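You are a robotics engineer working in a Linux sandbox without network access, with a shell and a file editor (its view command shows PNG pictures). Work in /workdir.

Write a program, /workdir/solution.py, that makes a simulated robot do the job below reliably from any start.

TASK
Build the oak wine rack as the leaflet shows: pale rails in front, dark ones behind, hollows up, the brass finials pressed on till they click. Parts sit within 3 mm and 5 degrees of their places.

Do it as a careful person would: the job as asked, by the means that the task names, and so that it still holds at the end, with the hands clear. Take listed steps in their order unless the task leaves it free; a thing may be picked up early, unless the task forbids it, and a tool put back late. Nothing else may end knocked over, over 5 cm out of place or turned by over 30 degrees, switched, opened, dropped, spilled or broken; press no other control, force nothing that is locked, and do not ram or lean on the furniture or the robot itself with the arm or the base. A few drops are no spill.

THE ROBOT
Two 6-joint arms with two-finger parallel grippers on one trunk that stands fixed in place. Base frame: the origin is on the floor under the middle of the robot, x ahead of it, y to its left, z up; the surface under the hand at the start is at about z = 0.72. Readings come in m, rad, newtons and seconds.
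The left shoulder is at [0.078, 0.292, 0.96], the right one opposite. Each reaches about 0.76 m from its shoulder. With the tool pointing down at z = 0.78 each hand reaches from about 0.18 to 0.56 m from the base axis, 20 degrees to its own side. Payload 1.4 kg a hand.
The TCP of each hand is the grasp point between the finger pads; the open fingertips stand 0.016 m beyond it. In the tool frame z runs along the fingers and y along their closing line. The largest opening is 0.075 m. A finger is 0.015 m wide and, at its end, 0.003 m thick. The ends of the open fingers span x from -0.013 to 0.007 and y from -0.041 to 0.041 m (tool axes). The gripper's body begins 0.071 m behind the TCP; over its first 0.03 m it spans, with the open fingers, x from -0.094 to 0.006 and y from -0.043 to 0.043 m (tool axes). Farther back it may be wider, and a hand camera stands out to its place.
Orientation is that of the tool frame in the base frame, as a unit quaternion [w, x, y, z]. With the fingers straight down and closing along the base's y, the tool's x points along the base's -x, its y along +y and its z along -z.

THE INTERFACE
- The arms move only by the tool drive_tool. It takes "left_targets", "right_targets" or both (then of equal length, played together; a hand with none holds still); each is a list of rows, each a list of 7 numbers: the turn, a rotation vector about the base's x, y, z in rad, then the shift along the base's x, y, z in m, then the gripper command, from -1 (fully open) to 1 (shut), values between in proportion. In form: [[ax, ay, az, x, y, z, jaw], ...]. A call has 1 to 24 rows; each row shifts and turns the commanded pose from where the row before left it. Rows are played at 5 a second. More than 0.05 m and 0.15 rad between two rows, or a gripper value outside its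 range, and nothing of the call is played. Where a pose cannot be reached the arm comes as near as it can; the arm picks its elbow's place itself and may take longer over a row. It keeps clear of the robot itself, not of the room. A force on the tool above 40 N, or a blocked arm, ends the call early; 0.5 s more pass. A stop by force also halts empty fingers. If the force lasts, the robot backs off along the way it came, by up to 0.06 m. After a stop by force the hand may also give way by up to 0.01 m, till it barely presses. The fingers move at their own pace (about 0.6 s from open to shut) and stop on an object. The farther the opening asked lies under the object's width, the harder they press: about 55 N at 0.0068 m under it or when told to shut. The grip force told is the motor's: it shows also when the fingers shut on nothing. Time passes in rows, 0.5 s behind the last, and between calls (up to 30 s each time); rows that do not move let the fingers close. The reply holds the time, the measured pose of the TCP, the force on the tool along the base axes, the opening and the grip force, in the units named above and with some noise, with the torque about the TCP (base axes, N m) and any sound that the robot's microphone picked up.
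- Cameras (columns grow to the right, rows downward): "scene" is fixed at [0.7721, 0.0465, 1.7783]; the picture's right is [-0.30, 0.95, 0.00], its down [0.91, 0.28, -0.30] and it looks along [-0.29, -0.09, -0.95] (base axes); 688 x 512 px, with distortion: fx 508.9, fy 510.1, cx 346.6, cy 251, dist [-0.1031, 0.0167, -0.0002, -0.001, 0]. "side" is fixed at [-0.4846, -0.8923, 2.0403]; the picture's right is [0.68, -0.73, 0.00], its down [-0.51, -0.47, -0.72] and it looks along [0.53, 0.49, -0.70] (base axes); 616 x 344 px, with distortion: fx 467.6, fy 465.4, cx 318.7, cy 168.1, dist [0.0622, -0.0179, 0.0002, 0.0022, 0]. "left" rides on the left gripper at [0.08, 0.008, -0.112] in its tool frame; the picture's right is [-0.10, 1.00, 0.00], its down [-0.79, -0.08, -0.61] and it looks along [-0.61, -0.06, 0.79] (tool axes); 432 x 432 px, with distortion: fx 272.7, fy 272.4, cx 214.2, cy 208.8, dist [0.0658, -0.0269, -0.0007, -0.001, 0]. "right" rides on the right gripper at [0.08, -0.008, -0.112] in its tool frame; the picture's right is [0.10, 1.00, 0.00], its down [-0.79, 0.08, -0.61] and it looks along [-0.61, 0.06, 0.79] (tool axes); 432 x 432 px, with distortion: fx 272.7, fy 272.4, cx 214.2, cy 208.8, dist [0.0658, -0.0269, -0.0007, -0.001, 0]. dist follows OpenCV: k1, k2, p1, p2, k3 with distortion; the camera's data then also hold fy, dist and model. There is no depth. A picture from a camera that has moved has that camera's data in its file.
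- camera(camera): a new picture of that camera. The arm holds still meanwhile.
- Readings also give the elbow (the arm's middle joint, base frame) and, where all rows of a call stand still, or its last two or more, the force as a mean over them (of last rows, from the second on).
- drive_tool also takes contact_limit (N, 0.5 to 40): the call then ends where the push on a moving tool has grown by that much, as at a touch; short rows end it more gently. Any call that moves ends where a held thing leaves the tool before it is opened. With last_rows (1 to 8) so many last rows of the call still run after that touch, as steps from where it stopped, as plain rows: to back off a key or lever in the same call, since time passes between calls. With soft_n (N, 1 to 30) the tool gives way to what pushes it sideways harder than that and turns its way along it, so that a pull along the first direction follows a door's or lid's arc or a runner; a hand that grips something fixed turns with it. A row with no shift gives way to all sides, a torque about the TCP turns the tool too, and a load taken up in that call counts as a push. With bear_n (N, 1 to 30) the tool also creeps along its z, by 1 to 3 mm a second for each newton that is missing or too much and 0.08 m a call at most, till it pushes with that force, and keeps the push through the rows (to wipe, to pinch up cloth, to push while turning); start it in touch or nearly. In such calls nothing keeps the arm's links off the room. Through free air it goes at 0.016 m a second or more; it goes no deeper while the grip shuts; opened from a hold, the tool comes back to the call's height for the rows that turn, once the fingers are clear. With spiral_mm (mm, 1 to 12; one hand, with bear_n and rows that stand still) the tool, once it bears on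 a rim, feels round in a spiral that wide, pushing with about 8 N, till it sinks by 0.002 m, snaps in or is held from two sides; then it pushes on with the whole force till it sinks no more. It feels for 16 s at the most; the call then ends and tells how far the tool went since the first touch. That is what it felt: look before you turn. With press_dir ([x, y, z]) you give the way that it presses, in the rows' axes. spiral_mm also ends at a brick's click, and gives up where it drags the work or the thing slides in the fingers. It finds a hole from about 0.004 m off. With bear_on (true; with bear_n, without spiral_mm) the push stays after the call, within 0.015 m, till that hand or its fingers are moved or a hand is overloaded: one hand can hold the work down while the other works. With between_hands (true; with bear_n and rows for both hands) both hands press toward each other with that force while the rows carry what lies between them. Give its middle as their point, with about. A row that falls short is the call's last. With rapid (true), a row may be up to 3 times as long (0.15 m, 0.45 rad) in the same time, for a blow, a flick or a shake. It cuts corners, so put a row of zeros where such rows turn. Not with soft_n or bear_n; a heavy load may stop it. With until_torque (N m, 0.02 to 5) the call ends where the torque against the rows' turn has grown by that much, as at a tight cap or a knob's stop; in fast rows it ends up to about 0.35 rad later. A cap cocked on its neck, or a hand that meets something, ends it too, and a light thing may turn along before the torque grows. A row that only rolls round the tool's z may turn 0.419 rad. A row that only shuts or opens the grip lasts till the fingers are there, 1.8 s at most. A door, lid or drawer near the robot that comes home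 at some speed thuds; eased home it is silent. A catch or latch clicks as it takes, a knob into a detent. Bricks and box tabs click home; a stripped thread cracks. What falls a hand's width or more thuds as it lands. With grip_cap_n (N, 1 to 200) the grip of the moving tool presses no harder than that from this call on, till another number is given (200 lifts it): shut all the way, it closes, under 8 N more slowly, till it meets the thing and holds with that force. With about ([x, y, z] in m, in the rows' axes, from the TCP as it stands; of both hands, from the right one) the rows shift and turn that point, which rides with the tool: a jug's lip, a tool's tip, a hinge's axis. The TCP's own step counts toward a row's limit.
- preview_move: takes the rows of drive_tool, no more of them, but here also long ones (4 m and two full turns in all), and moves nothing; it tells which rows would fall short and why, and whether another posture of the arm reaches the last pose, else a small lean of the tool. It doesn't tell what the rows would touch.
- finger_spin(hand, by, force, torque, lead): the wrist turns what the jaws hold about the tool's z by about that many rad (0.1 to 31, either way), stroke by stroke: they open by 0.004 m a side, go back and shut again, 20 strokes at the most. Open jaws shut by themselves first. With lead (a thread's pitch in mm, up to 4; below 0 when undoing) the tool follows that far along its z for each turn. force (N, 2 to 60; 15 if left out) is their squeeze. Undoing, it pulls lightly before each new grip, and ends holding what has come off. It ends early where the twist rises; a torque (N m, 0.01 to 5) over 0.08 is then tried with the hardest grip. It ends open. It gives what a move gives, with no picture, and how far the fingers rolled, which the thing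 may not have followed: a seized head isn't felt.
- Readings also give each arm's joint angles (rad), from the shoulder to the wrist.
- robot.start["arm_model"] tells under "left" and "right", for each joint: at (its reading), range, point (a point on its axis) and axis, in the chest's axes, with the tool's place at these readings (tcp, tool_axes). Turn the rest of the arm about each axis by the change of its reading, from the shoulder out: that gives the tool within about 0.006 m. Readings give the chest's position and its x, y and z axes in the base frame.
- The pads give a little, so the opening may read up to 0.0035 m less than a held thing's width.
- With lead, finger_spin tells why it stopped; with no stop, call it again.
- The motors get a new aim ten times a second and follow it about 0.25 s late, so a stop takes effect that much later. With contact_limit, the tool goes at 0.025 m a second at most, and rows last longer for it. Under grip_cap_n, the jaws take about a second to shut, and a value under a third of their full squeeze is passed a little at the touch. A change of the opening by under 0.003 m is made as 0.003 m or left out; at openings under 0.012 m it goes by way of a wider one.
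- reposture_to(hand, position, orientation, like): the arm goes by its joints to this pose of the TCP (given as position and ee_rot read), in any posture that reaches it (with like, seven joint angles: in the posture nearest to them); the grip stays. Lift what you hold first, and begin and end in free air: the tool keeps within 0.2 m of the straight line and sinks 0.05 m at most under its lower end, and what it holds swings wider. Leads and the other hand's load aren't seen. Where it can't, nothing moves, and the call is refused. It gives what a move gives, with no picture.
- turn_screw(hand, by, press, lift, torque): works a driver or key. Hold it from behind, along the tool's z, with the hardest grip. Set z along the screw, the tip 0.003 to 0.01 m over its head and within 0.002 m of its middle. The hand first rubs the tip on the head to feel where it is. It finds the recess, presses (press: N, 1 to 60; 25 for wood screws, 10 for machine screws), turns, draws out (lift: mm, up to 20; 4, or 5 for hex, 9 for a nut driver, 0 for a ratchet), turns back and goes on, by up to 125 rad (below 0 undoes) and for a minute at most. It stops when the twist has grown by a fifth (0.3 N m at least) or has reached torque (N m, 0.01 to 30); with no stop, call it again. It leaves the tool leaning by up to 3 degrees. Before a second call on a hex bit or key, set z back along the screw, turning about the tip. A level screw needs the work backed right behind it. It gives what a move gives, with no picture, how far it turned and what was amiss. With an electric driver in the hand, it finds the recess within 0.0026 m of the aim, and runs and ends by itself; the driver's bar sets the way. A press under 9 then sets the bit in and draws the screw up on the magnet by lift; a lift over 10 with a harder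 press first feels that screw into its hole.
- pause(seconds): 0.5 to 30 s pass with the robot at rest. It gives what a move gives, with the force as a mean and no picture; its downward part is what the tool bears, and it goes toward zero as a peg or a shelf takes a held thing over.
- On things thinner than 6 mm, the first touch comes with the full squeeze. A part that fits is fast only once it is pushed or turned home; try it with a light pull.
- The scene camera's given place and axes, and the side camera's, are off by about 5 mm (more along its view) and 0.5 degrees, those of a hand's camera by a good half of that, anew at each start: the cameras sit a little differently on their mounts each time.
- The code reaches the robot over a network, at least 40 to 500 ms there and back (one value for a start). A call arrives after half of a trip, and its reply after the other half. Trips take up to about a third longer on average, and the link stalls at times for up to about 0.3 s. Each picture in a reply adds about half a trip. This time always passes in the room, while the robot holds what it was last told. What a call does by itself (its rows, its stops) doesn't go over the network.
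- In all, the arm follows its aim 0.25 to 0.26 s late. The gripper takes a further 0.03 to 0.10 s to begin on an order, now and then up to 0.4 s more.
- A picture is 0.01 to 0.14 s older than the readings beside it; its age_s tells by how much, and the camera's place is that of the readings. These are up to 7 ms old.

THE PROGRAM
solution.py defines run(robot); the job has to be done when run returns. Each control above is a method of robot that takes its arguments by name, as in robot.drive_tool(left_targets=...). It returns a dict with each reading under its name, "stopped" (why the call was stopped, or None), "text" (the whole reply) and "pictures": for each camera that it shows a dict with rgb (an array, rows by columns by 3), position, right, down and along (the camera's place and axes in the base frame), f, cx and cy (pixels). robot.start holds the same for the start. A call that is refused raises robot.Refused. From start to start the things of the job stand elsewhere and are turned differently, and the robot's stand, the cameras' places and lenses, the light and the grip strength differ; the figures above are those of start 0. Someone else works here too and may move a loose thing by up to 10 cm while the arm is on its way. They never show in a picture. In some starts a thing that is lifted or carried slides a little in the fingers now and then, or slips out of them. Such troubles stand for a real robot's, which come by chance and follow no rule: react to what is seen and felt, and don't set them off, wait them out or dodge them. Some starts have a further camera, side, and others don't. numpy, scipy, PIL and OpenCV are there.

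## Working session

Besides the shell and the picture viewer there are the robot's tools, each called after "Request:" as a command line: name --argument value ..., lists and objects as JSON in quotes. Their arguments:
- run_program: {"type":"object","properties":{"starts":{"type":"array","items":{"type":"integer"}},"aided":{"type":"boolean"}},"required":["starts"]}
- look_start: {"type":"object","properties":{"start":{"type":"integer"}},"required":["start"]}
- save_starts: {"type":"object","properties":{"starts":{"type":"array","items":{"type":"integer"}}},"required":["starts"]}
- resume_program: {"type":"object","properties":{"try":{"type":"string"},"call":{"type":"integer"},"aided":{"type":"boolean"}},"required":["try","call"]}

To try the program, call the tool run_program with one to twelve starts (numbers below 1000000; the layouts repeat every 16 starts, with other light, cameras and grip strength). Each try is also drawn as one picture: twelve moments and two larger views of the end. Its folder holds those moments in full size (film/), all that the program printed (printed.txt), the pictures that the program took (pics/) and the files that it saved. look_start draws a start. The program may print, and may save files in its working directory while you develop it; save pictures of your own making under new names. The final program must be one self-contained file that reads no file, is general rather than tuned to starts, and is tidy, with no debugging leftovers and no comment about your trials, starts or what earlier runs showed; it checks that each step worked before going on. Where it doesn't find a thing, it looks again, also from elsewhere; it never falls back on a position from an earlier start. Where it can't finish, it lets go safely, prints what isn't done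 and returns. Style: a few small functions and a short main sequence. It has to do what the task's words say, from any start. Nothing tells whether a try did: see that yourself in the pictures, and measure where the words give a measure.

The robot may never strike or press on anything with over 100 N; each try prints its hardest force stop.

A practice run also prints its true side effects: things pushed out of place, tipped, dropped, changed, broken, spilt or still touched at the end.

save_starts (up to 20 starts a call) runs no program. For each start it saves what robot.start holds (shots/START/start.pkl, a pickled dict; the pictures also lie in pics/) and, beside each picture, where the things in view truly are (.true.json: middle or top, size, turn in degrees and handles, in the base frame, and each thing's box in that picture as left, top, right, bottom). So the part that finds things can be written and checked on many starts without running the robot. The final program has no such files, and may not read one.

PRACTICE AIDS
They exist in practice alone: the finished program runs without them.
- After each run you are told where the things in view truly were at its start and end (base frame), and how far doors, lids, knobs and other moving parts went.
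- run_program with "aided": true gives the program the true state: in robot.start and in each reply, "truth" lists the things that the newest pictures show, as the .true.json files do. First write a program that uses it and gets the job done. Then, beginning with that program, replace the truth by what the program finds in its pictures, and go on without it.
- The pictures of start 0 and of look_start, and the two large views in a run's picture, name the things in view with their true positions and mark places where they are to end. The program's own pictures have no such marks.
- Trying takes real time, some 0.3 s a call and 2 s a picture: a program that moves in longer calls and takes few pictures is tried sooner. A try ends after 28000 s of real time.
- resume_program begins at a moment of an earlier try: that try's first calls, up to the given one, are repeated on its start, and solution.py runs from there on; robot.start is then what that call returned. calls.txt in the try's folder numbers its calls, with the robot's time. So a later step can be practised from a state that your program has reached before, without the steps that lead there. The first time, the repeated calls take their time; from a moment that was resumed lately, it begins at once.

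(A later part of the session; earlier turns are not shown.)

```bash
cd /workdir && cat src/j_skills.py lib.py dev.py solution.py; cat mont.py t10.py
```

```text
# ---------------------------------------------------------------- taking and fitting parts

RESTING = spread([2 * MM, 2 * MM, 0.2 * MM], [0.003, 0.003, 0.02])


@dataclass(eq=False)
class Seat:
    """A place in the rack: the kind of part, the pegs that it goes over, and how deep."""
    kind: str
    pegs: list
    tier: int
    depth: float
    part: Frame = None


def rack_seats():
    """The leaflet's steps in order; within a step, the back comes first."""
    seats = []
    for tier in range(3):
        seats += [Seat("dark rail", [0, 1], tier, 42 * MM), Seat("pale rail", [2, 3], tier, 42 * MM)]
        seats += [Seat("post", [k], tier, 18 * MM) for k in range(4) if tier < 2]
    return seats + [Seat("tie", [k, k + 2], 2, 18 * MM) for k in (0, 1)] + [Seat("finial", [k], 2, 10 * MM) for k in range(4)]


def peg_tips(rig, seat):
    if seat.tier == 0:
        return apply(rig.base.pose, [np.array([*PEGS[k], 58]) * MM for k in seat.pegs])
    posts = [s.part for k in seat.pegs for s in rig.seats if (s.kind, s.pegs, s.tier) == ("post", [k], seat.tier - 1)]
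    return np.array([apply(post.pose, Z * 76 * MM) for post in posts])


def seated_pose(rig, seat):
    """Where the part belongs, going by the pegs as they stand."""
    tips, up = peg_tips(rig, seat), rig.base.pose[:3, 2]
    along = tips[0] - tips[-1] if len(tips) > 1 else rig.base.pose[:3, 0]
    across = unit(np.cross(up, along))
    return pose(tips.mean(0) - up * (seat.depth + SHAPES[seat.kind].bounds[0, 2]), np.array([np.cross(across, up), across, up]).T)


def mouths(part):
    """The lower openings of a part's holes."""
    half = {"tie": 80 * MM, "pale rail": 110 * MM, "dark rail": 110 * MM}.get(part.kind, 0)
    T = part.pose
    return apply(T, [[x, 0, part.shape.bounds[0, 2] * np.sign(T[2, 2])] for x in ((-half, half) if half else (0,))])


def grasp(rig, arm, part, hold):
    """Shut the fingers on a part that lies between them; from then on it rides with the hand."""
    rig.drive(arm, [arm.aim], hold.grip.width + 0.002, rest=0)
    rig.drive(arm, [arm.aim], 0.0, rest=2)
    if abs(arm.opening + 0.001 - hold.grip.width) > 0.004:
        raise Trouble(f"the {part.kind} is not between the fingers")
    off = gap(inv(arm.pose) @ part.pose @ hold.twin, inv(hold.grip.tool))
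    local = nudge(inv(hold.grip.tool), off * [1, 0, 1, 0, 1, 0])
    part.reset(local, spread([1.5 * MM, 0.7 * MM, 1.5 * MM], np.array([1, 2, 1]) * DEG), arm)
    arm.held = part


def close_in(rig, part, hold):
    """Bring the open fingers round a part, looking at it on the way."""
    arm = hold.arm
    rig.travel(arm, arm.joints_for(backed(part.pose @ hold.tool, 0.045)), hold.grip.opening)
    for back in (0.018, 0.0):
        if (support(rig.look([arm.side], [part]), part) or 0) < 0.45:
            raise Trouble(f"the {part.kind} is not where it was")
        rig.slide(arm, backed(part.pose @ hold.tool, back), rest=2)
    rig.settle_at(arm, part.pose @ hold.tool)


def pick(rig, part, hold):
    arm = hold.arm
    part.loosen(RESTING)
    close_in(rig, part, hold)
    grasp(rig, arm, part, hold)
    rig.slide(arm, raised(arm.pose, 0.04), rest=2)
    rig.look([arm.side], [part])


def sight_doubt(eyes, points, things):
    """How uncertain the points' level places stay when seen from these eyes."""
    knowledge = np.tile(np.eye(3), (len(points), 1, 1))
    for eye in eyes:
        rays, far = unit(points - eye[:3, 3]), np.linalg.norm(points - eye[:3, 3], axis=1)
        x, y, z = (rays @ eye[:3, :3]).T
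        seen = (np.abs(x) < 0.7 * z) & (y > -0.7 * z) & (y < 0.05 * z) & (cast(things, eye[:3, 3], rays)[0] > far - 0.02)
        knowledge += (seen / far ** 2)[:, None, None] * (np.eye(3) - rays[:, None] * rays[:, :, None])
    return np.linalg.inv(knowledge)[:, [0, 1, 2], [0, 1, 2]].mean(0) @ [1, 1, 0.3]


def watch(rig, arm, points, bodies, eyes=()):
    """Bring a free hand to where its camera adds most to the other eyes, clear of these bodies."""
    cameras = []
    for far, around, above, roll in itertools.product((0.22, 0.28, 0.35), range(0, 360, 15), (20, 35, 50, 65), (-70, -35, 0, 35, 70)):
        R = turn(Z * around * DEG) @ turn(Y * above * DEG) @ turn(X * roll * DEG) @ np.array([Y, Z, X]).T
        cameras.append(pose(points.mean(0) - far * R[:, 2], R @ turn(-0.33 * X)))
    q = arm.joints_for(np.array(cameras) @ inv(arm.camera.local))
    things = rig.obstacles(arm) + bodies
    costs = strain(q[:, None]) * 0.03 + 0.01 * np.linalg.norm((q - arm.q) * REACH, axis=1)
    best = (np.inf, None)
    for k in np.argsort(costs)[:150]:
        if costs[k] < best[0] and arm.room(q[k], arm.opening, things) >= 0.02:
            best = min(best, (costs[k] + sight_doubt([*eyes, cameras[k]], points, things + [rig.other(arm).held] * bool(rig.other(arm).held)), k))
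    if best[1] is not None:
        rig.travel(arm, q[best[1]])
    return [arm.side] * (best[1] is not None)


def aim_errors(rig, arm, seat, height):
    """How far the holes would miss the pegs if the shoulder alone lowered them; also their height and tilt."""
    part, tips, errors, slopes = arm.held, peg_tips(rig, seat), [], []
    for mouth in mouths(part):
        J = arm.jacobian(mouth)
        miss = min(tips - mouth, key=np.linalg.norm)
        rows = np.array([[1, 0, -J[0, 1] / J[2, 1]], [0, 1, -J[1, 1] / J[2, 1]], [0, 0, 0.4]]) / np.sqrt(len(tips))
        errors.append(rows @ miss + rows[2] * height)
        slopes.append(rows @ J[:3])
    up = part.pose[:3, 2] * np.sign(part.pose[2, 2])
    return np.concatenate(errors + [0.04 * np.cross(up, rig.base.pose[:3, 2])[:2]]), np.vstack(slopes + [0.04 * J[3:5]])


def sunk(rig, arm, seat):
    """How far each hole has come down over its peg."""
    return peg_tips(rig, seat)[:, 2].mean() - mouths(arm.held)[:, 2]


def engage(rig, arm, seat, twin, cameras):
    """Get the holes of the held part over the pegs' tips and a little way down."""
    part = arm.held
    for _ in range(5):
        rig.slide(arm, raised(seated_pose(rig, seat), seat.depth + 0.006) @ twin @ inv(part.local), 0.04, rest=2)
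        for _ in range(4):
            rig.look(cameras, [part])
            if np.linalg.norm(aim_errors(rig, arm, seat, 0.004)[0]) < 0.0011:
                break
            rig.settle(arm, lambda: aim_errors(rig, arm, seat, 0.004), 0.0008)
        lever = -arm.jacobian(part.pose[:3, 3])[2, 1]
        for _ in range(2):
            if sunk(rig, arm, seat).min() < 0.005:
                rig.step(arm, np.eye(6)[1] * (0.007 - sunk(rig, arm, seat).min()) / lever)
        if sunk(rig, arm, seat).min() > 0.004:
            return
    raise Trouble(f"the {part.kind} does not go over its pegs")


def let_go(rig, arm, opening, rests_at):
    part = arm.held
    rig.drive(arm, [arm.aim], opening, rest=2)
    part.reset(rests_at, spread([0.7 * MM, 0.7 * MM, 2 * MM], 0.01))
    arm.held = None
    rig.slide(arm, backed(arm.pose, 0.045), rest=2)


def place(rig, seat, hold):
    arm, part = hold.arm, hold.arm.held

    def tool(height):
        return raised(seated_pose(rig, seat), height) @ hold.twin @ inv(part.local)

    rig.travel(arm, arm.joints_for(tool(seat.depth + 0.02)))
    ahead = [T for T in (tool(hold.short), backed(tool(hold.short), 0.045))]
    points = np.vstack([peg_tips(rig, seat) + Z * z for z in (-0.008, 0.008)])
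    cameras = [arm.side] + watch(rig, rig.other(arm), points, [b for T in ahead for b in arm.body(arm.joints_for(T))], [arm.camera.pose])
    rig.look(cameras + ["scene"], [part])
    engage(rig, arm, seat, hold.twin, cameras)
    rig.slide(arm, tool(hold.short), 0.025, rest=2)
    let_go(rig, arm, hold.grip.opening, seated_pose(rig, seat) @ hold.twin)
    seat.part = part
    return support(rig.look(cameras, [part]), part)
import glob,pickle,time,sys
for _f in sorted(glob.glob('/workdir/src/*.py')): exec(compile(open(_f).read(),_f,'exec'))
np.set_printoptions(precision=2,suppress=True,linewidth=200)
def draw(E,sc=2):
    v=E.view;im=v.rgb[...,::-1].copy();m=(v.free==0);b=m^(cv2.erode(m.astype(np.uint8),np.ones((3,3)))>0);im[b]=(0,255,0)
    im=cv2.resize(im,None,fx=sc,fy=sc,interpolation=cv2.INTER_CUBIC);px=v.project(E.points());r=E.misfit()
    for p,w,e in zip(px,E.weight,r): cv2.circle(im,tuple((((p+0.5)*sc-0.5)*16).astype(int).tolist()),12,(255,0,255) if w==0 else (255,255,0) if abs(e)<1.2 else (0,0,255),-1,cv2.LINE_AA,4)
    return im
def tile(ims,cols):
    h=max(i.shape[0] for i in ims);w=max(i.shape[1] for i in ims);o=np.zeros(((len(ims)+cols-1)//cols*h,cols*w,3),np.uint8)
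    for k,i in enumerate(ims): o[k//cols*h:k//cols*h+i.shape[0],k%cols*w:k%cols*w+i.shape[1]]=i
    return o
def nominal(O):
    L=[]
    for s,k in[(1,'pale rail'),(-1,'dark rail')]:
        L+=[(k,pose(O+np.array([-20,s*y,12])*MM)) for y in(180,236,292)]
        L+=[('post',pose(O+np.array([x,s*352,34])*MM)) for x in(80,18,-44,-106)]
        L+=[('tie',pose(O+np.array([-163,s*110,13])*MM,turn(Z*np.pi/2)))]
        L+=[('finial',pose(O+np.array([-183,s*y,15])*MM)) for y in(245,300)]
    return L
def origin(s):
    import json
    t=json.load(open(f'/workdir/shots/{s%16}/pics/000_scene.true.json'))['things']
    p=[x['centre'] for x in t if x['name']=='pale neck rail']
    return np.array([p[0][0]+0.02,min(q[1] for q in p)-0.18,0.738])
import sys;sys.path.insert(0,'/workdir')
import lib
from lib import *
import os,re
LOG=None
def log(*a):
    global LOG
    if LOG is None: LOG=open('log.txt','w')
    print(*a,file=LOG,flush=True)
NPIC=[0]
def dump(E,tag=''):
    NPIC[0]+=1;os.makedirs('o',exist_ok=True)
    cv2.imwrite('o/%03d_%s.jpg'%(NPIC[0],tag),tile([draw(e,1.5 if e.view.rgb.shape[1]<500 else 1.27) for e in E],len(E)),[cv2.IMWRITE_JPEG_QUALITY,88])
def setup(robot,s=None):
    rig=Rig(robot);B=rig.belief
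    s=int(re.search(r'start(\d+)',os.getcwd()).group(1));O=origin(s)
    rig.base=Frame(B,pose(O),spread(0,0),None,'base',BASE);rig.parts=[Frame(B,T,spread([2*MM,2*MM,.2*MM],[.002,.002,.02]),None,k,SHAPES[k]) for k,T in nominal(O)]
    rig.fixtures+=[Thing('',Shape([box((-260,600),(-900,900),(-60,-18),'table'),box((195,400),(-900,900),(-18,600),'table')]),pose(O))]
    P=robot.start['pictures']
    E=best_fit(B,[rig.view('scene',P['scene'])],[rig.base]+rig.parts)
    for a in rig.arms:
        rig.find_fingers(a,P[a.side]);E+=best_fit(B,[rig.view(a.side,P[a.side])],[rig.base]+rig.parts,tries=8);log(a.side,support(E[-1:]),B.mean[a.camera.slot]*1e3)
    dump(E,'start')
    return rig,O
def tool_at(p,pitch=0,yaw=0): return pose(p,turn(Z*yaw*DEG)@turn(-Y*pitch*DEG)@DOWN)

class Spy:
    def __init__(s,r): s.n=0;s.r=r;s.start=r.start;s.Refused=r.Refused;s.truth=r.start.get('truth')
    def __getattr__(s,n):
        def f(**k):
            o=getattr(s.r,n)(**k);s.n+=1
            if o.get('truth'): s.truth=o['truth']
            if o.get('stopped'): log('   STOP',n,o['stopped'])
            for l in o.get('text','').split('\n'):
                if n!='camera' and not re.match(r'(clock|left|right|chest|truth)',l) and l.strip(): log('   TEXT',l[:300])
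            return o
        return f
def true_off(rig,part):
    t=getattr(rig.robot,'truth',None)
    if not t or part.kind=='finial': return ''
    c=apply(part.pose,part.shape.bounds.mean(0));x=min(t,key=lambda x:np.linalg.norm(x['centre']-c));d=(c-x['centre'])*1e3
    return 'est-true %s tilt %s'%(d,x.get('tilt')) if np.linalg.norm(d)<30 else ''
_look=Rig.look
def look(self,names,watched=()):
    before=[w.pose for w in watched];ab=[a.pose for a in self.arms];t0=time.time()
    views=[self.view(n) for n in names];snap(self,'s/%03d.pkl'%(NPIC[0]+1),views=views,watched=watched,truth=getattr(self.robot,'truth',None));E=best_fit(self.belief,views,[self.base]+self.parts,watched);dump(E,'_'.join(names))
    log(' look#%d'%NPIC[0],names,[None if support([e]) is None else float(round(support([e]),2)) for e in E],*['%s d%s'%(a.side[0],gap(a.pose,b)*1e3) for a,b in zip(self.arms,ab) if a.side in names],
        *['| %s %s d%s %s'%(w.kind,None if support(E,w) is None else round(support(E,w),2),gap(w.pose,b)*1e3,true_off(self,w)) for w,b in zip(watched,before)])
    return E
Rig.look=look
_step=Rig.step
STEPS=[]
def step(self,arm,change):
    q,l=arm.q.copy(),arm.aim-arm.q;_step(self,arm,change);log('   step want',change*1e3,'got',(arm.q-q)*1e3,'lead',(arm.aim-arm.q)*1e3,'F',self.reply[arm.side+'_contact_force'])
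Rig.step=step
_settle=Rig.settle
def settle(self,arm,errors,tol):
    e=errors()[0];r=_settle(self,arm,errors,tol);log('  settle',e*1e3,'->',errors()[0]*1e3);return r
Rig.settle=settle
_slide=Rig.slide
def slide(self,arm,goal,*a,**k):
    d=gap(goal,arm.pose);_slide(self,arm,goal,*a,**k);log('  slide',d[:3]*1e3,'left',gap(goal,arm.pose)*1e3,'F',self.reply[arm.side+'_contact_force'],'w %.1f'%(arm.opening*1e3))
Rig.slide=slide
_travel=Rig.travel
def travel(self,arm,goal,*a,**k):
    t0=time.process_time();_travel(self,arm,goal,*a,**k);log('  travel',arm.side,'left',(goal-arm.q)*1e3,'cpu %.1f'%(time.process_time()-t0),'clock',self.reply['clock'])
Rig.travel=travel
def desc(h):
    T=h.grip.tool;return '%s p%s z%s y%s c%.2f s%d'%(h.arm.side[0],(T[:3,3]*1e3).round().astype(int),T[:3,2].round(1),T[:3,1].round(1),h.cost,h.short*1e3)

def snap(rig,path,**extra):
    os.makedirs(os.path.dirname(path) or '.',exist_ok=True)
    names={id(v):k for k,v in {**SHAPES,'BASE':BASE,'STAND':STAND,'robot':rig.robot,'reply':rig.reply}.items()}
    for v in extra.get('views',()): names[id(v.features)]='features'
    class P(pickle.Pickler):
        def persistent_id(s,o): return names.get(id(o))
    with open(path,'wb') as f: P(f).dump(dict(rig=rig,call=getattr(rig.robot,'n',0),**extra))
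def unsnap(path,robot=None):
    class U(pickle.Unpickler):
        def persistent_load(s,k): return {**SHAPES,'BASE':BASE,'STAND':STAND,'robot':robot,'reply':robot and robot.start,'features':None}[k]
    d=U(open(path,'rb')).load()
    for v in d.get('views',()): v.features=v.rgb.astype(np.float32)@TO_FEATURES.T
    return d
import sys;sys.path.insert(0,'/workdir')
from dev import *
def direct(rig,seat):
    G=grips_of(seat.kind);best=[];goal=seated_pose(rig,seat);used=[s.part for s in rig.seats];O=rig.base.pose[:3,3]
    for arm in rig.arms:
        P=holds(arm,seat.kind,G,goal,seat.depth+0.02,rig.obstacles(),(0,.01,.02,.03) if 'rail' in seat.kind else (0,));idx=[i for i in P if G[i].pickable]
        for part in [p for p in rig.parts if p.kind==seat.kind and p not in used]:
            if idx:
                for j,h in holds(arm,seat.kind,[G[i] for i in idx],part.pose,0.04,rig.obstacles(but=[part])).items():
                    best.append((h.cost+P[idx[j]].cost+h.grip.cost+(0.5 if (part.pose[1,3]-O[1])*(goal[1,3]-O[1])<-1e-3 else 0),part,h,P[idx[j]]))
    return min(best,key=lambda b:b[0])
def run(robot):
    rig,O=setup(Spy(robot));rig.seats=rack_seats()
    def park(a): rig.travel(a,a.joints_for(tool_at([0.3,0.4*a.sign,1.02],20,-50*a.sign)),0.075)
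    for a in rig.arms: rig.anchor(a);park(a);rig.look([a.side])
    for seat in rig.seats[:6]:
        snap(rig,'seat%d.pkl'%rig.seats.index(seat));log('call',rig.robot.n)
        c,part,h,p=direct(rig,seat);log('==',seat.kind,seat.pegs,desc(h),desc(p))
        park(rig.other(h.arm))
        pick(rig,part,h);place(rig,seat,p)
import sys,cv2,numpy as np
# mont.py out cols scale files...
out,cols,sc=sys.argv[1],int(sys.argv[2]),float(sys.argv[3])
ims=[]
for f in sys.argv[4:]:
    im=cv2.imread(f); im=cv2.resize(im,None,fx=sc,fy=sc,interpolation=cv2.INTER_CUBIC if sc>1 else cv2.INTER_AREA)
    cv2.putText(im,f.split('/')[-1][:-4],(4,14),0,0.5,(0,0,255),1); ims.append(im)
h=max(i.shape[0] for i in ims);w=max(i.shape[1] for i in ims)
rows=(len(ims)+cols-1)//cols
o=np.zeros((rows*h,cols*w,3),np.uint8)
for k,i in enumerate(ims): o[k//cols*h:k//cols*h+i.shape[0],k%cols*w:k%cols*w+i.shape[1]]=i
cv2.imwrite(out,o)
exec(open('lib.py').read())
class Fake: pass
def make(s):
    r=Fake();r.start=pickle.load(open(f'shots/{s}/start.pkl','rb'));rig=Rig(r);O=origin(s);B=rig.belief
    rig.base=Frame(B,pose(O),spread(0,0),None,'base',BASE);rig.parts=[Frame(B,T,spread([2*MM,2*MM,.2*MM],[.002,.002,.02]),None,k,SHAPES[k]) for k,T in nominal(O)]
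    rig.fixtures+=[Thing('',Shape([box((-260,600),(-900,900),(-60,-18),'table'),box((195,400),(-900,900),(-18,600),'table')]),pose(O))]
    return rig,O
def seats(O):
    L=[]
    for k in range(3):
        L+=[('dark rail',pose(O+np.array([80,0,28+92*k])*MM,turn(Z*np.pi/2)),42),('pale rail',pose(O+np.array([-80,0,28+92*k])*MM,turn(Z*np.pi/2)),42)]
        if k<2:L+=[('post',pose(O+np.array([x,y,74+92*k])*MM),18) for x,y in PEGS]
    L+=[('tie',pose(O+np.array([0,y,228])*MM),18) for y in(110,-110)]
    L+=[('finial',pose(O+np.array([x,y,247])*MM),10) for x,y in PEGS]
    return L
def desc(h):
    T=h.grip.tool;return '%s p%s z%s y%s c%.2f s%d'%(h.arm.side[0],(T[:3,3]*1e3).round().astype(int),T[:3,2].round(1),T[:3,1].round(1),h.cost,h.short*1e3)
if __name__=='__main__':
  print({k:len(grips_of(k)) for k in SHAPES})
  for s in map(int,sys.argv[1:]):
    rig,O=make(s);loose=list(rig.parts);print(s,O)
    for kind,goal,depth in seats(O):
        t0=time.time();G=grips_of(kind);best=[];pl=[]
        for arm in rig.arms:
            P=holds(arm,kind,G,goal,depth*MM+0.015,rig.obstacles(),(0,.01,.02,.03) if 'rail' in kind else (0,));pl+=P.values()
            idx=[i for i in P if G[i].pickable]
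            for part in [p for p in loose if p.kind==kind]:
                if idx:
                    for j,h in holds(arm,kind,[G[i] for i in idx],part.pose,0.04,rig.obstacles(but=[part])).items():
                        best.append((h.cost+P[idx[j]].cost+h.grip.cost+(0.5 if (part.pose[1,3]-O[1])*(goal[1,3]-O[1])<-1e-3 else 0),part,h,P[idx[j]]))
        if best:
            c,part,h,p=min(best,key=lambda b:b[0]);print(' ',kind,((goal[:3,3]-O)*1e3).astype(int),'%.2f'%c,((part.pose[:3,3]-O)*1e3).astype(int)[:2],desc(p),'%.1fs'%(time.time()-t0))
        else:
            part=[p for p in loose if p.kind==kind][0];print(' ',kind,((goal[:3,3]-O)*1e3).astype(int),'NO DIRECT',[desc(h) for h in sorted(pl,key=lambda h:h.cost+h.grip.cost)[:1]],'%.1fs'%(time.time()-t0))
        part.reset(goal,spread(0,0));loose.remove(part)
```

View /workdir/start0/pics/000_scene.png

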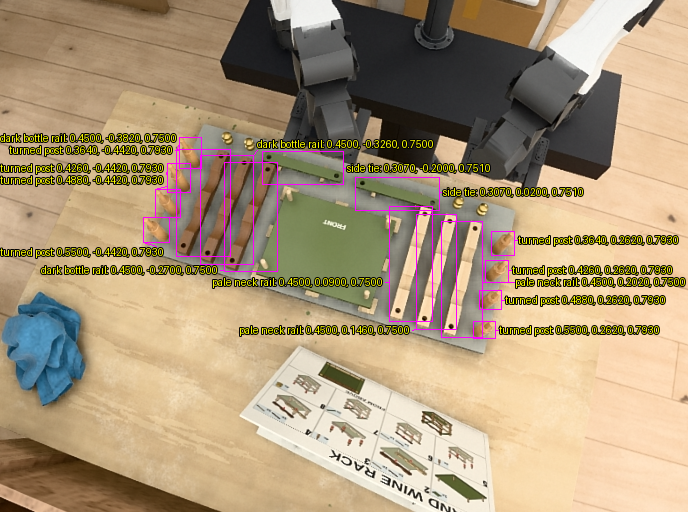

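```bash
cd /workdir && grep -n "==\|look#" runs/009_start14/log.txt | cut -c1-230; ls runs/009_start14/o | tr '\n' ' '
```

```text
4: look#2 ['left'] [0.82] l d[  2.58  -4.22  -1.2  -18.5   -2.33  -2.37]
6: look#3 ['right'] [0.8] r d[-1.59 -1.65 -0.54 11.42  9.15  0.78]
8:== dark rail [0, 1] r p[0 0 9] z[ 0.5  0.  -0.9] y[0. 1. 0.] c0.48 s0 r p[0 0 9] z[ 0.5  0.  -0.9] y[0. 1. 0.] c0.27 s10
11: look#4 ['right'] [0.87] r d[  4.37  -9.84  -1.5  -21.76   6.63  -2.07] | dark rail 0.75 d[ 0.12 -0.06 -0.36  0.52 -4.85 -2.04] est-true [ 0.46  0.28 -0.34] tilt 0
13: look#5 ['right'] [0.87] r d[ 0.79  0.24  0.5  -0.16 -0.34 -0.12] | dark rail 0.86 d[-0.02 -0.07  0.05  0.07  1.08  0.38] est-true [ 0.43  0.2  -0.28] tilt 0
18: look#6 ['right'] [0.87] r d[ 0.15  0.18 -0.29  1.89  0.95 -1.14] | dark rail 0.88 d[ 0.82  0.26 -0.06  0.95 -2.63 -0.77] est-true [ 0.29  0.35 -0.37] tilt 1
21: look#7 ['right', 'left', 'scene'] [0.87, 0.83, 0.89] l d[-0.98 -0.88 -1.63  7.86  3.73 -0.67] r d[-0.07 -1.88  1.32 -4.97 -0.04  0.88] | dark rail 0.87 d[-0.08 -2.34  1.65 -4.76  1.77  0.38] est-true [ 0.39 -0.6   0.43] tilt 1
23: look#8 ['right', 'left'] [0.77, 0.87] l d[-0.47 -0.2   0.06  0.5  -0.23  0.31] r d[-0.19  0.07 -0.39  2.34  1.17  0.83] | dark rail 0.91 d[-0.19  0.1  -0.41  2.62  0.7   0.14] est-true [-0.19 -0.06  0.42] tilt 1
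32: look#9 ['right', 'left'] [0.78, 0.86] l d[-0.22 -0.07 -0.37  0.76  0.28  0.22] r d[ 0.2   0.08 -0.3  -0.79 -1.77  0.41] | dark rail 0.89 d[ 0.2   0.09 -0.32 -0.81 -2.08  0.32] est-true [ 0.14 -0.8   0.76] tilt 0
36: look#10 ['right', 'left'] [0.77, 0.86] l d[-0.17 -0.04 -0.25  0.36  0.12  0.2 ] r d[ 0.4  -0.18  0.03  3.62  1.53 -2.21] | dark rail 0.92 d[ 0.39 -0.13  0.01  3.97  1.19 -2.4 ] est-true [-0.36 -0.28  1.01] tilt 0
39: look#11 ['right', 'left'] [0.79, 0.85] l d[-0.11 -0.06 -0.14 -0.19  0.33 -0.2 ] r d[ 0.06 -0.11  0.2   0.36 -0.04  0.25] | dark rail 0.89 d[ 0.06 -0.11  0.21  0.57 -0.27  0.38] est-true [-0.12 -0.52  0.93] tilt 0
44: look#12 ['right', 'left'] [0.75, 0.87] l d[-0.07 -0.01 -0.24  0.27  0.59  0.01] r d[-0.33  0.4   0.12  2.88  0.78  2.8 ] | dark rail 0.92 d[-0.11 -0.25  0.46 -0.08 -3.01  3.3 ] est-true [-0.11 -0.25  0.46] tilt 0
46:== pale rail [2, 3] l p[0 0 9] z[ 0.  0. -1.] y[0. 1. 0.] c0.32 s0 l p[0 0 9] z[ 0.  0. -1.] y[0. 1. 0.] c0.24 s10
49: look#13 ['left'] [0.92] l d[ 1.99  0.95  0.02 -3.77 -1.22  1.69] | pale rail 0.98 d[ 0.14 -0.18 -0.03 -0.24  0.7  -3.44] est-true [ 0.11 -0.17  0.33] tilt 0
51: look#14 ['left'] [0.9] l d[-0.98  0.46 -0.67  0.38  4.22  0.42] | pale rail 0.95 d[-0.09  0.06 -0.02 -0.56 -0.47 -0.  ] est-true [ 0.02 -0.11  0.31] tilt 0
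57: look#15 ['left'] [0.9] l d[ 1.01  0.18 -0.32 -0.29 -2.68 -0.09] | pale rail 0.93 d[ 1.15  0.35 -0.03  4.97 -5.06 -2.56] est-true [ 0.31 -0.05 -0.29] tilt 0
60: look#16 ['left', 'right', 'scene'] [0.81, 0.88, 0.89] l d[-1.    0.45 -0.65  1.55  7.08 -0.98] r d[  1.49   0.34   3.68   7.19 -10.43   0.48] | pale rail 0.79 d[-1.06  0.49 -0.53  0.22  4.   -0.83] est-true [-0.43  0.36  0.44]
62: look#17 ['left', 'right'] [0.81, 0.88] l d[-0.12  1.2  -0.46  3.45  2.15 -0.62] r d[-0.15  0.01  0.1  -0.33  0.37 -0.16] | pale rail 0.82 d[-0.15  1.25 -0.43  3.42  2.92 -0.49] est-true [-0.53 -0.54 -0.09] tilt 1
67: look#18 ['left', 'right'] [0.8, 0.86] l d[ 0.07 -0.3   0.03 -0.36 -0.42 -1.4 ] r d[-0.1  -0.01  0.03 -0.3   0.07 -0.02] | pale rail 0.79 d[ 0.07 -0.3   0.03 -0.35  0.14 -1.28] est-true [-0.64  0.38  0.71] tilt 0
74: look#19 ['left', 'right'] [0.82, 0.87] l d[-0.15 -0.07  0.03  0.1   0.55 -1.37] r d[ 0.04 -0.05  0.07 -0.06  0.04 -0.5 ] | pale rail 0.79 d[-0.15 -0.07  0.01  0.14  0.64 -1.27] est-true [ 0.04 -0.39  0.18] tilt 1
79: look#20 ['left', 'right'] [0.86, 0.9] l d[ 0.49  0.61 -0.1   0.48  1.41  0.49] r d[-0.02  0.02  0.02  0.    0.23  0.01] | pale rail 0.94 d[-0.48  0.36  0.18  0.21 -2.45  0.83] est-true [-0.48  0.36  0.18] tilt 0
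81:== post [0] l p[ 0  0 20] z[-0.3  0.  -1. ] y[-0. -1. -0.] c0.00 s0 l p[ 0  0 20] z[-0.3  0.  -1. ] y[-0. -1. -0.] c0.01 s0
84: look#21 ['left'] [0.83] l d[0.47 0.72 0.93 3.13 0.59 2.53] | post 0.67 d[ 0.64 -0.19 -0.45  0.05 -1.79 -0.03] est-true [ 0.67  0.04 -0.48] tilt 0
86: look#22 ['left'] [0.82] l d[-0.56 -0.04 -0.55 -0.81  3.57  1.03] | post 0.55 d[ 0.38  0.06 -0.52 -0.56 -0.01 -0.33] est-true [ 1.04  0.11 -1.  ] tilt 0
91: look#23 ['left'] [0.8] l d[ 1.23 -0.49 -0.95 -0.9  -2.27 -1.99] | post 0.54 d[  0.7   -0.73  -3.19  22.95 -43.55  -1.28] est-true [ 0.51  0.03 -3.93] tilt 1
94: look#24 ['left', 'right', 'scene'] [0.79, 0.91, 0.89] l d[-0.76  0.53 -0.98  0.58  7.48 -5.19] r d[ 0.54  0.62  1.32  1.95 -2.41  1.41] | post 0.37 d[ -1.64   0.96  -0.02  -7.62  -7.04 -12.97] est-true [-1.19  0.29 -3.  ] tilt
96: look#25 ['left', 'right'] [0.77, 0.92] l d[ 0.62  0.66  0.12  3.14 -3.86  1.84] r d[-0.37  0.63  0.49 -0.65 -0.91 -0.31] | post 0.32 d[ 0.45  0.8   0.2   3.6  -0.84  0.54] est-true [-1.05  0.12 -2.2 ] tilt 3
101: look#26 ['left', 'right'] [0.78, 0.91] l d[-0.6   0.12 -0.06  0.13  2.6  -3.7 ] r d[-0.51 -0.12  0.39 -2.49 -0.44 -2.16] | post 0.29 d[-0.53  0.13 -0.33  2.8   2.71 -3.66] est-true [-1.33  0.55 -1.9 ] tilt 4
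106: look#27 ['left', 'right'] [0.8, 0.94] l d[-0.18 -0.09  0.4  -0.42  2.35  1.24] r d[ 0.83  1.13 -1.34  3.74 10.96  4.45] | post 0.47 d[-0.4   0.31  0.76  8.12 -4.95  0.02] est-true [-0.5   0.14  0.76] tilt 0
108:== post [1] r p[ 0  0 20] z[ 0.3  0.  -1. ] y[0. 1. 0.] c0.00 s0 r p[ 0  0 20] z[ 0.3  0.  -1. ] y[0. 1. 0.] c0.01 s0
111: look#28 ['right'] [0.84] r d[-1.07  1.72 -5.92  0.6   7.1  -3.56] | post 0.7 d[  0.53  -0.9   -1.74  -2.51   9.1  -21.88] est-true [ 0.47  0.79 -1.73] tilt 0
113: look#29 ['right'] [0.82] r d[-0.68  0.84  3.18 -3.34 -8.07  3.22] | post 0.52 d[ 0.1  -0.03  0.07 -0.85 -3.67 15.84] est-true [ 0.49  0.77 -1.66] tilt 0
118: look#30 ['right'] [0.84] r d[ 1.82  0.09 -2.21 -0.59 -7.24 -3.35] | post 0.54 d[  1.55   0.19  -2.54 -12.75 -46.59  -3.21] est-true [ 1.32  1.27 -4.93] tilt 0
121: look#31 ['right', 'left', 'scene'] [0.78, 0.88, 0.91] l d[ 1.72  1.17 -2.98 10.91  0.3   0.51] r d[-2.58  0.41 -0.39 14.8  20.69 -0.17] | post 0.42 d[ -3.54   0.28   0.3   22.72 -11.41  -6.89] est-true [ 0.02 -0.42 -3.92] til
123: look#32 ['right', 'left'] [0.76, 0.88] l d[  3.52  -0.36  -4.69  14.03 -35.14  -2.22] r d[  0.7   -0.63   0.21 -14.84  -0.32  -4.63] | post 0.4 d[  0.15  -0.96   1.11  -0.68  -8.36 -15.93] est-true [-1.43 -0.64 -2.18] tilt 3
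128: look#33 ['right', 'left'] [0.66, 0.88] l d[-0.05 -0.16  0.02 -0.06 -0.08 -0.36] r d[ 0.12  0.02  0.12 -0.01 -0.48 -0.03] | post 0.37 d[ 0.13  0.02  0.11 -0.01 -0.48 -0.03] est-true [-0.85 -0.17 -2.36] tilt 4
132: look#34 ['right', 'left'] [0.23, 0.88] l d[-0.01 -0.23  0.01 -0.14  0.08 -0.18] r d[ 0.11  0.14  0.1   0.72 -0.53  0.1 ] | post 0.32 d[ 0.12  0.15  0.1   0.72 -0.53  0.1 ] est-true [-0.3  -0.49 -1.72] tilt 5
135: look#35 ['right', 'left'] [0.31, 0.87] l d[ 0.1  -0.06  0.05 -0.11 -0.2  -0.  ] r d[-0.02  0.05  0.05  0.35 -0.03  0.06] | post 0.36 d[-0.02  0.06  0.05  0.35 -0.03  0.06] est-true [-0.62 -1.31 -1.87] tilt 4
139: look#36 ['right', 'left'] [0.27, 0.88] l d[ 0.02 -0.15 -0.07 -0.04  0.07 -0.18] r d[ 0.06  0.03  0.29  0.22 -0.58  0.01] | post 0.35 d[ 0.07  0.03  0.29  0.22 -0.58  0.01] est-true [-0.8  -0.87 -2.44] tilt 5
142: look#37 ['right', 'left'] [0.78, 0.88] l d[ 2.13 -2.51 -7.05  9.56 31.37 -1.25] r d[-0.78  0.25 -0.09 -0.14  0.38 -5.69] | post 0.38 d[-0.61  0.36 -0.35 -0.79 -0.5  -4.04] est-true [-1.8  -0.61 -3.24] tilt 4
145: look#38 ['right', 'left'] [0.77, 0.88] l d[-1.02  2.12  0.79  9.34  5.52 10.65] r d[  1.91   2.38  -4.33 -12.23  -6.1   -0.42] | post 0.4 d[-0.08 -0.12 -0.1  -0.   -0.22 -1.66] est-true [-1.49 -0.27 -2.76] tilt 4
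149: look#39 ['right', 'left'] [0.78, 0.88] l d[ -1.82   0.92   0.42  -2.47 -10.33 -12.42] r d[ 0.46  0.41 -0.21 -3.23 -1.95 -1.53] | post 0.42 d[ 0.25  0.    0.75  0.76  1.48 56.35] est-true [-1.5  -0.51 -3.17] tilt 4
153: look#40 ['right', 'left'] [0.77, 0.88] l d[  1.23   2.35   3.87   0.69 -27.81 -27.56] r d[ 4.47  5.37 -0.89 11.04 -0.54 12.73] | post 0.44 d[ -0.18  -0.38  -0.45   2.09   1.86 -60.2 ] est-true [-1.66 -0.3  -3.04] tilt 4
157: look#41 ['right', 'left'] [0.78, 0.88] l d[-0.37  3.3   4.64 -9.34 14.57 11.27] r d[ 0.58  0.05 -0.59 -8.21 -2.06 -2.22] | post 0.42 d[-0.   -0.55 -0.39 -5.49  5.6  16.15] est-true [-1.14 -0.21 -3.54] tilt 4
161: look#42 ['right', 'left'] [0.76, 0.85] l d[ 4.26  2.45  4.85 -1.36 34.03 27.58] r d[ -1.71  -4.71   2.6  -25.81 -15.99 -41.93] | post 0.38 d[ 1.    0.04  0.29 -1.53 -1.2  -7.27] est-true [-1.08 -0.54 -3.13] tilt 3
165: look#43 ['right', 'left'] [0.79, 0.82] l d[  2.15   2.87   4.6   -5.04 -18.2  -16.9 ] r d[-0.84 -2.35  2.59 20.82 10.36 12.06] | post 0.57 d[-0.24 -0.1  -0.33  0.27 -3.92  0.02] est-true [-0.33 -0.11 -0.33] tilt 0
167:== post [2] l p[ 0  0 20] z[ 0.  0. -1.] y[0. 1. 0.] c0.01 s0 l p[ 0  0 20] z[ 0.  0. -1.] y[0. 1. 0.] c0.01 s0
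170: look#44 ['left'] [0.0] l d[-0.24  0.06 -0.11 -0.27  0.57  0.42] | post 0.0 d[0. 0. 0. 0. 0. 0.] est-true [-0.11 -2.21  3.73] tilt 0
001_start.jpg 002_left.jpg 003_right.jpg 004_right.jpg 005_right.jpg 006_right.jpg 007_right_left_scene.jpg 008_right_left.jpg 009_right_left.jpg 010_right_left.jpg 011_right_left.jpg 012_right_left.jpg 013_left.jpg 014_left.jpg 015_left.jpg 016_left_right_scene.jpg 017_left_right.jpg 018_left_right.jpg 019_left_right.jpg 020_left_right.jpg 021_left.jpg 022_left.jpg 023_left.jpg 024_left_right_scene.jpg 025_left_right.jpg 026_left_right.jpg 027_left_right.jpg 028_right.jpg 029_right.jpg 030_right.jpg 031_right_left_scene.jpg 032_right_left.jpg 033_right_left.jpg 034_right_left.jpg 035_right_left.jpg 036_right_left.jpg 037_right_left.jpg 038_right_left.jpg 039_right_left.jpg 040_right_left.jpg 041_right_left.jpg 042_right_left.jpg 043_right_left.jpg 044_left.jpg 
```

```bash
cd /workdir && python3 mont.py v/a.png 2 1 runs/009_start14/o/029_right.jpg runs/009_start14/o/030_right.jpg runs/009_start14/o/044_left.jpg runs/009_start14/o/023_left.jpg
```

```text
(no output)
```

View /workdir/v/a.png

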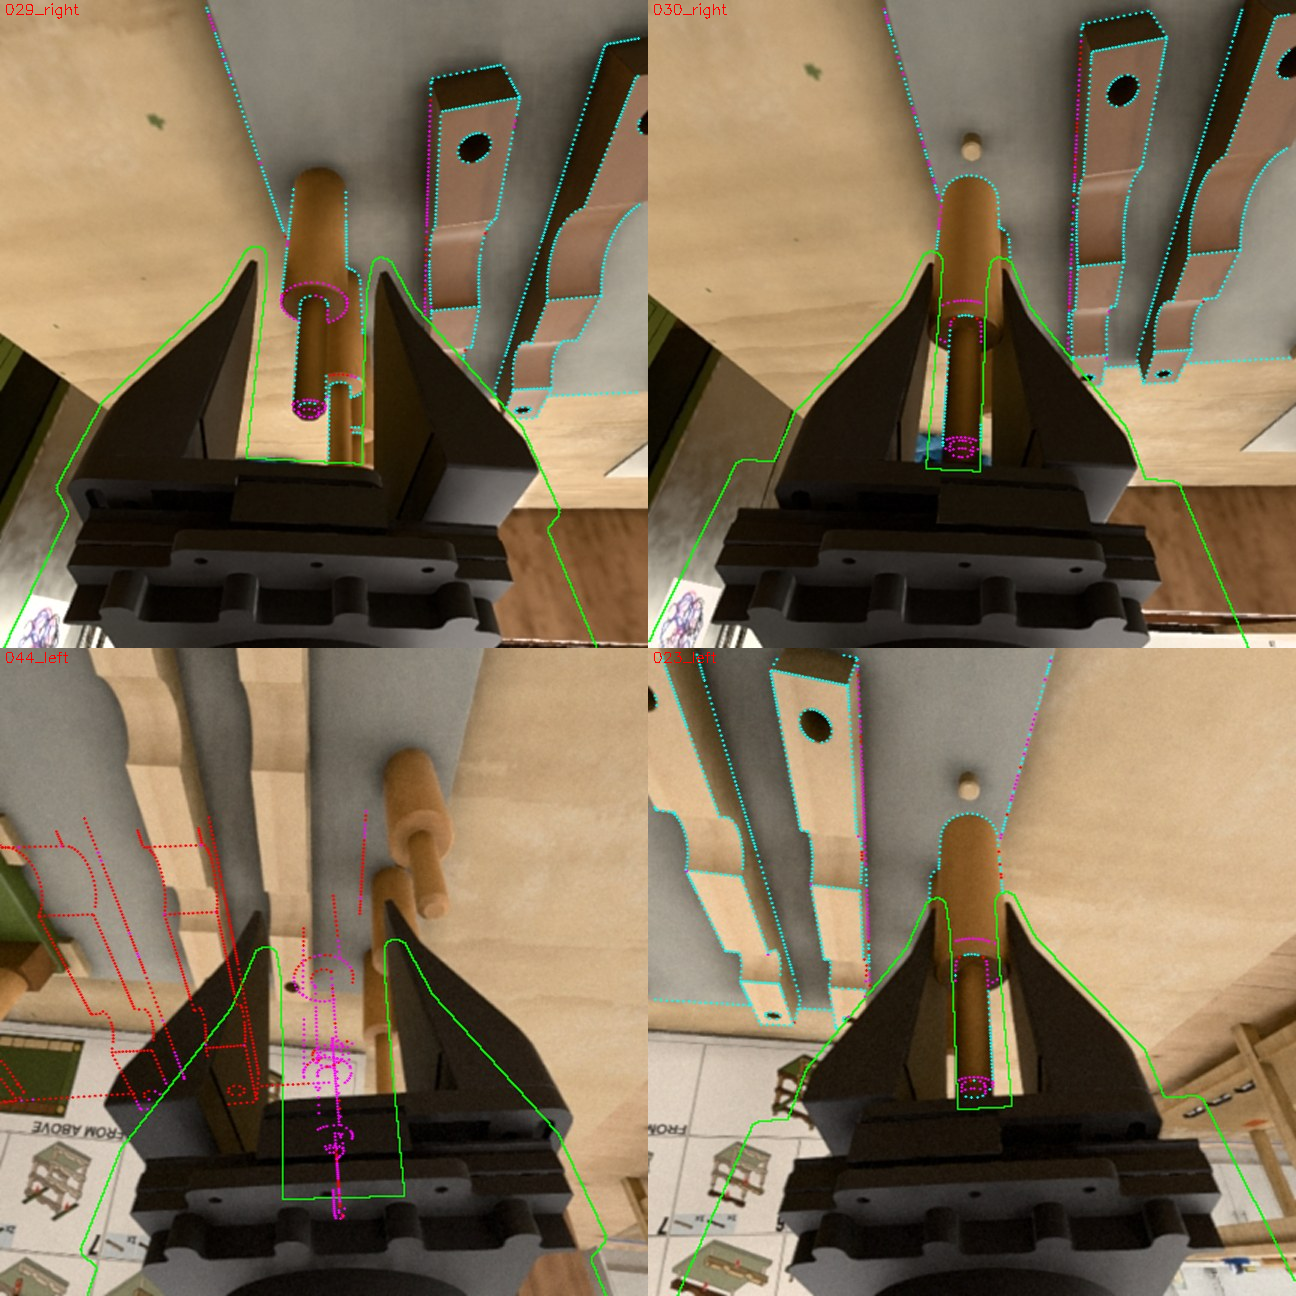

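```bash
cd /workdir && python3 mont.py v/a.png 1 1 runs/009_start14/o/032_right_left.jpg runs/009_start14/o/042_right_left.jpg; python3 mont.py v/b.png 1 1 runs/009_start14/o/025_left_right.jpg runs/009_start14/o/035_right_left.jpg; sed -n 119,170p runs/009_start14/log.txt | cut -c1-200
```

```text
  travel right left [  1.11  -7.93  16.63 -14.07  -0.26   1.32] cpu 0.1 clock 249.8
  travel left left [-2.11 -5.56  1.92  2.83  3.77 -4.72] cpu 0.0 clock 255.3
 look#31 ['right', 'left', 'scene'] [0.78, 0.88, 0.91] l d[ 1.72  1.17 -2.98 10.91  0.3   0.51] r d[-2.58  0.41 -0.39 14.8  20.69 -0.17] | post 0.42 d[ -3.54   0.28   0.3   22.72 -11.41  -6.89] est-tr
  slide [  1.96   2.43 -15.14] left [-1.61 -1.31 -0.74 -9.75  5.37  0.36] F [-0.7, -1.2, -0.3] w 22.4
 look#32 ['right', 'left'] [0.76, 0.88] l d[  3.52  -0.36  -4.69  14.03 -35.14  -2.22] r d[  0.7   -0.63   0.21 -14.84  -0.32  -4.63] | post 0.4 d[  0.15  -0.96   1.11  -0.68  -8.36 -15.93] est-true [
   step want [0.   8.55 0.   0.   0.   5.55] got [  2.4   12.51 -12.94   1.38  -2.77   7.65] lead [ 3.63 14.55 -0.12 -5.38 -8.31  3.85] F [-0.6, -0.7, -0.2]
   step want [0.   3.42 0.   9.68 0.   0.  ] got [ 0.19  3.61  0.09 15.51 -0.29 -1.06] lead [ 3.44 14.36 -0.22  5.22 -8.02  4.91] F [-0.9, 0.0, -0.7]
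   step want [ 0.    0.   -4.95  0.    0.    0.  ] got [  0.94   9.51 -19.58  12.25  -2.25   1.36] lead [ 2.5   4.85  2.73 -7.04 -5.77  3.55] F [-3.7, -2.0, -0.3]
  settle [-0.05  0.46 -1.53 -0.36  0.56] -> [ 0.41  0.16 -0.21  0.14 -0.07]
 look#33 ['right', 'left'] [0.66, 0.88] l d[-0.05 -0.16  0.02 -0.06 -0.08 -0.36] r d[ 0.12  0.02  0.12 -0.01 -0.48 -0.03] | post 0.37 d[ 0.13  0.02  0.11 -0.01 -0.48 -0.03] est-true [-0.85 -0.17 -2.36
   step want [ 0.   25.66  0.    0.    0.    0.  ] got [ 0.2  17.19 -1.23 -1.07  0.31 -0.39] lead [ 2.49 22.92  4.44 -5.73 -5.89  4.57] F [0.1, -0.4, 2.3]
   step want [ 0.   10.13  0.    0.    0.    0.  ] got [  0.03   9.14 -15.5   12.02   0.39   0.23] lead [  2.46  23.92  19.94 -17.75  -6.28   4.34] F [-3.3, -1.6, 3.1]
  slide [-0.65 -0.32  8.74] left [ 0.42  0.65  6.87  8.59 -8.33  4.1 ] F [1.5, 0.8, -1.3] w 22.4
 look#34 ['right', 'left'] [0.23, 0.88] l d[-0.01 -0.23  0.01 -0.14  0.08 -0.18] r d[ 0.11  0.14  0.1   0.72 -0.53  0.1 ] | post 0.32 d[ 0.12  0.15  0.1   0.72 -0.53  0.1 ] est-true [-0.3  -0.49 -1.72
   step want [  0.   -10.11   0.    -2.72   0.     7.09] got [  0.7  -11.68   1.91  -1.92   2.12   6.7 ] lead [  0.88 -28.19  10.02  -7.27   8.17   6.34] F [0.4, 0.5, -1.0]
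  settle [ 0.51  0.79  1.89  0.31 -0.31] -> [ 0.75  0.08 -0.03  0.01  0.05]
 look#35 ['right', 'left'] [0.31, 0.87] l d[ 0.1  -0.06  0.05 -0.11 -0.2  -0.  ] r d[-0.02  0.05  0.05  0.35 -0.03  0.06] | post 0.36 d[-0.02  0.06  0.05  0.35 -0.03  0.06] est-true [-0.62 -1.31 -1.87
   step want [ 0.   24.58  0.    0.    0.    0.  ] got [ 0.77 16.11 -0.   -0.75  0.84  3.29] lead [ 0.79 22.92  9.77 -6.33  7.05  3.14] F [-1.8, -0.5, 1.8]
   step want [ 0.   10.69  0.    0.    0.    0.  ] got [ 0.67  3.59 -4.96  3.31 -0.14  0.22] lead [ 0.12 30.02 14.73 -9.64  7.19  2.92] F [-1.9, -1.6, 3.8]
  slide [ 0.62 -0.3   9.09] left [  2.9    0.93   7.82   8.95 -20.69   2.67] F [0.0, 1.4, -1.1] w 22.4
 look#36 ['right', 'left'] [0.27, 0.88] l d[ 0.02 -0.15 -0.07 -0.04  0.07 -0.18] r d[ 0.06  0.03  0.29  0.22 -0.58  0.01] | post 0.35 d[ 0.07  0.03  0.29  0.22 -0.58  0.01] est-true [-0.8  -0.87 -2.44
   step want [  0.   -11.96   0.   -11.68   0.    -6.24] got [  0.96 -14.87   0.09 -13.17   2.14  -7.21] lead [ -1.55 -29.24  15.01  -9.57   6.01  -6.31] F [5.5, 3.0, -0.6]
  settle [ 3.46  1.09  2.17  0.35 -0.8 ] -> [ 0.55 -0.28 -0.44 -0.1   0.11]
 look#37 ['right', 'left'] [0.78, 0.88] l d[ 2.13 -2.51 -7.05  9.56 31.37 -1.25] r d[-0.78  0.25 -0.09 -0.14  0.38 -5.69] | post 0.38 d[-0.61  0.36 -0.35 -0.79 -0.5  -4.04] est-true [-1.8  -0.61 -3.24
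   step want [  0.     0.     0.     0.     0.   -15.34] got [  0.27  -1.59   2.39   0.15   0.22 -14.79] lead [  0.08 -27.72  13.15  -9.35   6.06  -6.65] F [3.4, 0.6, -0.6]
  settle [ 1.06 -0.69 -0.3  -0.07  0.13] -> [ 0.7   0.05 -0.54  0.    0.22]
 look#38 ['right', 'left'] [0.77, 0.88] l d[-1.02  2.12  0.79  9.34  5.52 10.65] r d[  1.91   2.38  -4.33 -12.23  -6.1   -0.42] | post 0.4 d[-0.08 -0.12 -0.1  -0.   -0.22 -1.66] est-true [-1.49 -0.27 
   step want [ 0.   27.22  0.    0.    0.    0.  ] got [ 1.89 14.75  9.83 -4.85 -0.55 -0.9 ] lead [-1.15 26.92  3.35 -3.67  6.71 -5.96] F [-0.3, -0.1, 3.7]
   step want [0.   8.94 0.   0.   0.   0.  ] got [ 0.31  4.51 -6.73  5.25  0.69 -0.71] lead [-1.47 31.35 10.08 -8.92  6.02 -5.25] F [-1.9, -0.3, 2.6]
  slide [1.64 0.61 9.94] left [ 0.84 -1.49 -0.02  1.51 -9.38 -1.82] F [-0.6, -0.5, -0.6] w 22.4
 look#39 ['right', 'left'] [0.78, 0.88] l d[ -1.82   0.92   0.42  -2.47 -10.33 -12.42] r d[ 0.46  0.41 -0.21 -3.23 -1.95 -1.53] | post 0.42 d[ 0.25  0.    0.75  0.76  1.48 56.35] est-true [-1.5  -0.51
   step want [  0.     0.     9.06 -15.32   0.   -19.96] got [  2.46  -1.99   3.31  -6.89  -1.83 -14.49] lead [ -4.1  -24.18  13.25 -13.72   5.27 -11.41] F [3.3, 1.4, 0.0]
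   step want [  0.     0.    11.42 -12.52   0.   -10.15] got [ -1.88  -0.7    9.06 -10.68   1.48 -11.72] lead [ -2.22 -23.49  15.62 -15.56   3.79  -9.85] F [2.6, 1.2, 0.6]
  settle [ 2.96 -0.23 -1.13  0.05 -0.43] -> [ 0.07 -0.11 -0.56  0.05 -0.04]
 look#40 ['right', 'left'] [0.77, 0.88] l d[  1.23   2.35   3.87   0.69 -27.81 -27.56] r d[ 4.47  5.37 -0.89 11.04 -0.54 12.73] | post 0.44 d[ -0.18  -0.38  -0.45   2.09   1.86 -60.2 ] est-true [-1.66
   step want [ 0.   26.65  0.    0.    0.    0.  ] got [ 0.42 15.98  7.37 -2.25 -0.19 -0.84] lead [ -2.18  25.12   8.01 -13.12   3.41  -8.72] F [-1.6, -0.3, 3.1]
   step want [0.   8.94 0.   0.   0.   0.  ] got [-0.27  4.5  -7.08  5.1   1.33 -3.5 ] lead [ -1.91  29.56  15.09 -18.22   2.08  -5.22] F [-3.0, -0.5, 3.6]
  slide [ 0.86  0.15 10.05] left [  2.42  -0.23   7.33   1.   -17.46  -2.92] F [2.5, 2.0, 0.2] w 22.4
 look#41 ['right', 'left'] [0.78, 0.88] l d[-0.37  3.3   4.64 -9.34 14.57 11.27] r d[ 0.58  0.05 -0.59 -8.21 -2.06 -2.22] | post 0.42 d[-0.   -0.55 -0.39 -5.49  5.6  16.15] est-true [-1.14 -0.21 -3.54
   step want [  0.   -12.53   0.    -9.01   0.   -12.14] got [-0.06 -9.88 -0.04  0.67 -0.92 -9.55] lead [ -2.31 -30.27   6.98 -19.1  -10.43  -8.55] F [0.1, 0.2, -1.7]
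   step want [ 0.   -2.98  0.   -9.48  0.   -3.59] got [ 0.55 -1.92 -0.3  -9.4  -0.19 -6.35] lead [ -2.86 -31.32   7.28 -19.18 -10.24  -5.78] F [0.4, 0.1, -0.5]
  settle [ 2.97  0.32  2.21  0.27 -0.92] -> [ 0.23  0.33  0.17  0.08 -0.14]
 look#42 ['right', 'left'] [0.76, 0.85] l d[ 4.26  2.45  4.85 -1.36 34.03 27.58] r d[ -1.71  -4.71   2.6  -25.81 -15.99 -41.93] | post 0.38 d[ 1.    0.04  0.29 -1.53 -1.2  -7.27] est-true [-1.08 -0.54
   step want [ 0.   24.04  0.    0.    0.    0.  ] got [  0.13  23.45   2.23 -12.16  -1.29  -0.8 ] lead [-2.18 15.04  5.48 -6.7  -8.68 -4.66] F [-3.6, -0.1, 0.8]
  slide [ -2.32  -0.12 -11.46] left [-2.29 -0.19  3.8   0.47 -1.1  -2.71] F [2.3, 2.3, -0.9] w 22.4
  slide [-8.47 -2.52 44.12] left [-1.93  0.64  1.62  6.86  0.42  7.79] F [0.2, 1.1, -0.8] w 44.6
 look#43 ['right', 'left'] [0.79, 0.82] l d[  2.15   2.87   4.6   -5.04 -18.2  -16.9 ] r d[-0.84 -2.35  2.59 20.82 10.36 12.06] | post 0.57 d[-0.24 -0.1  -0.33  0.27 -3.92  0.02] est-true [-0.33 -0.11
call 188
== post [2] l p[ 0  0 20] z[ 0.  0. -1.] y[0. 1. 0.] c0.01 s0 l p[ 0  0 20] z[ 0.  0. -1.] y[0. 1. 0.] c0.01 s0
  travel right left [-3.08  5.11 -5.01 -3.56  0.47 -0.55] cpu 0.1 clock 354.4
  travel left left [ 2.23 -6.95 -8.02  5.04 -1.43  0.15] cpu 0.1 clock 358.5
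 look#44 ['left'] [0.0] l d[-0.24  0.06 -0.11 -0.27  0.57  0.42] | post 0.0 d[0. 0. 0. 0. 0. 0.] est-true [-0.11 -2.21  3.73] tilt 0
```

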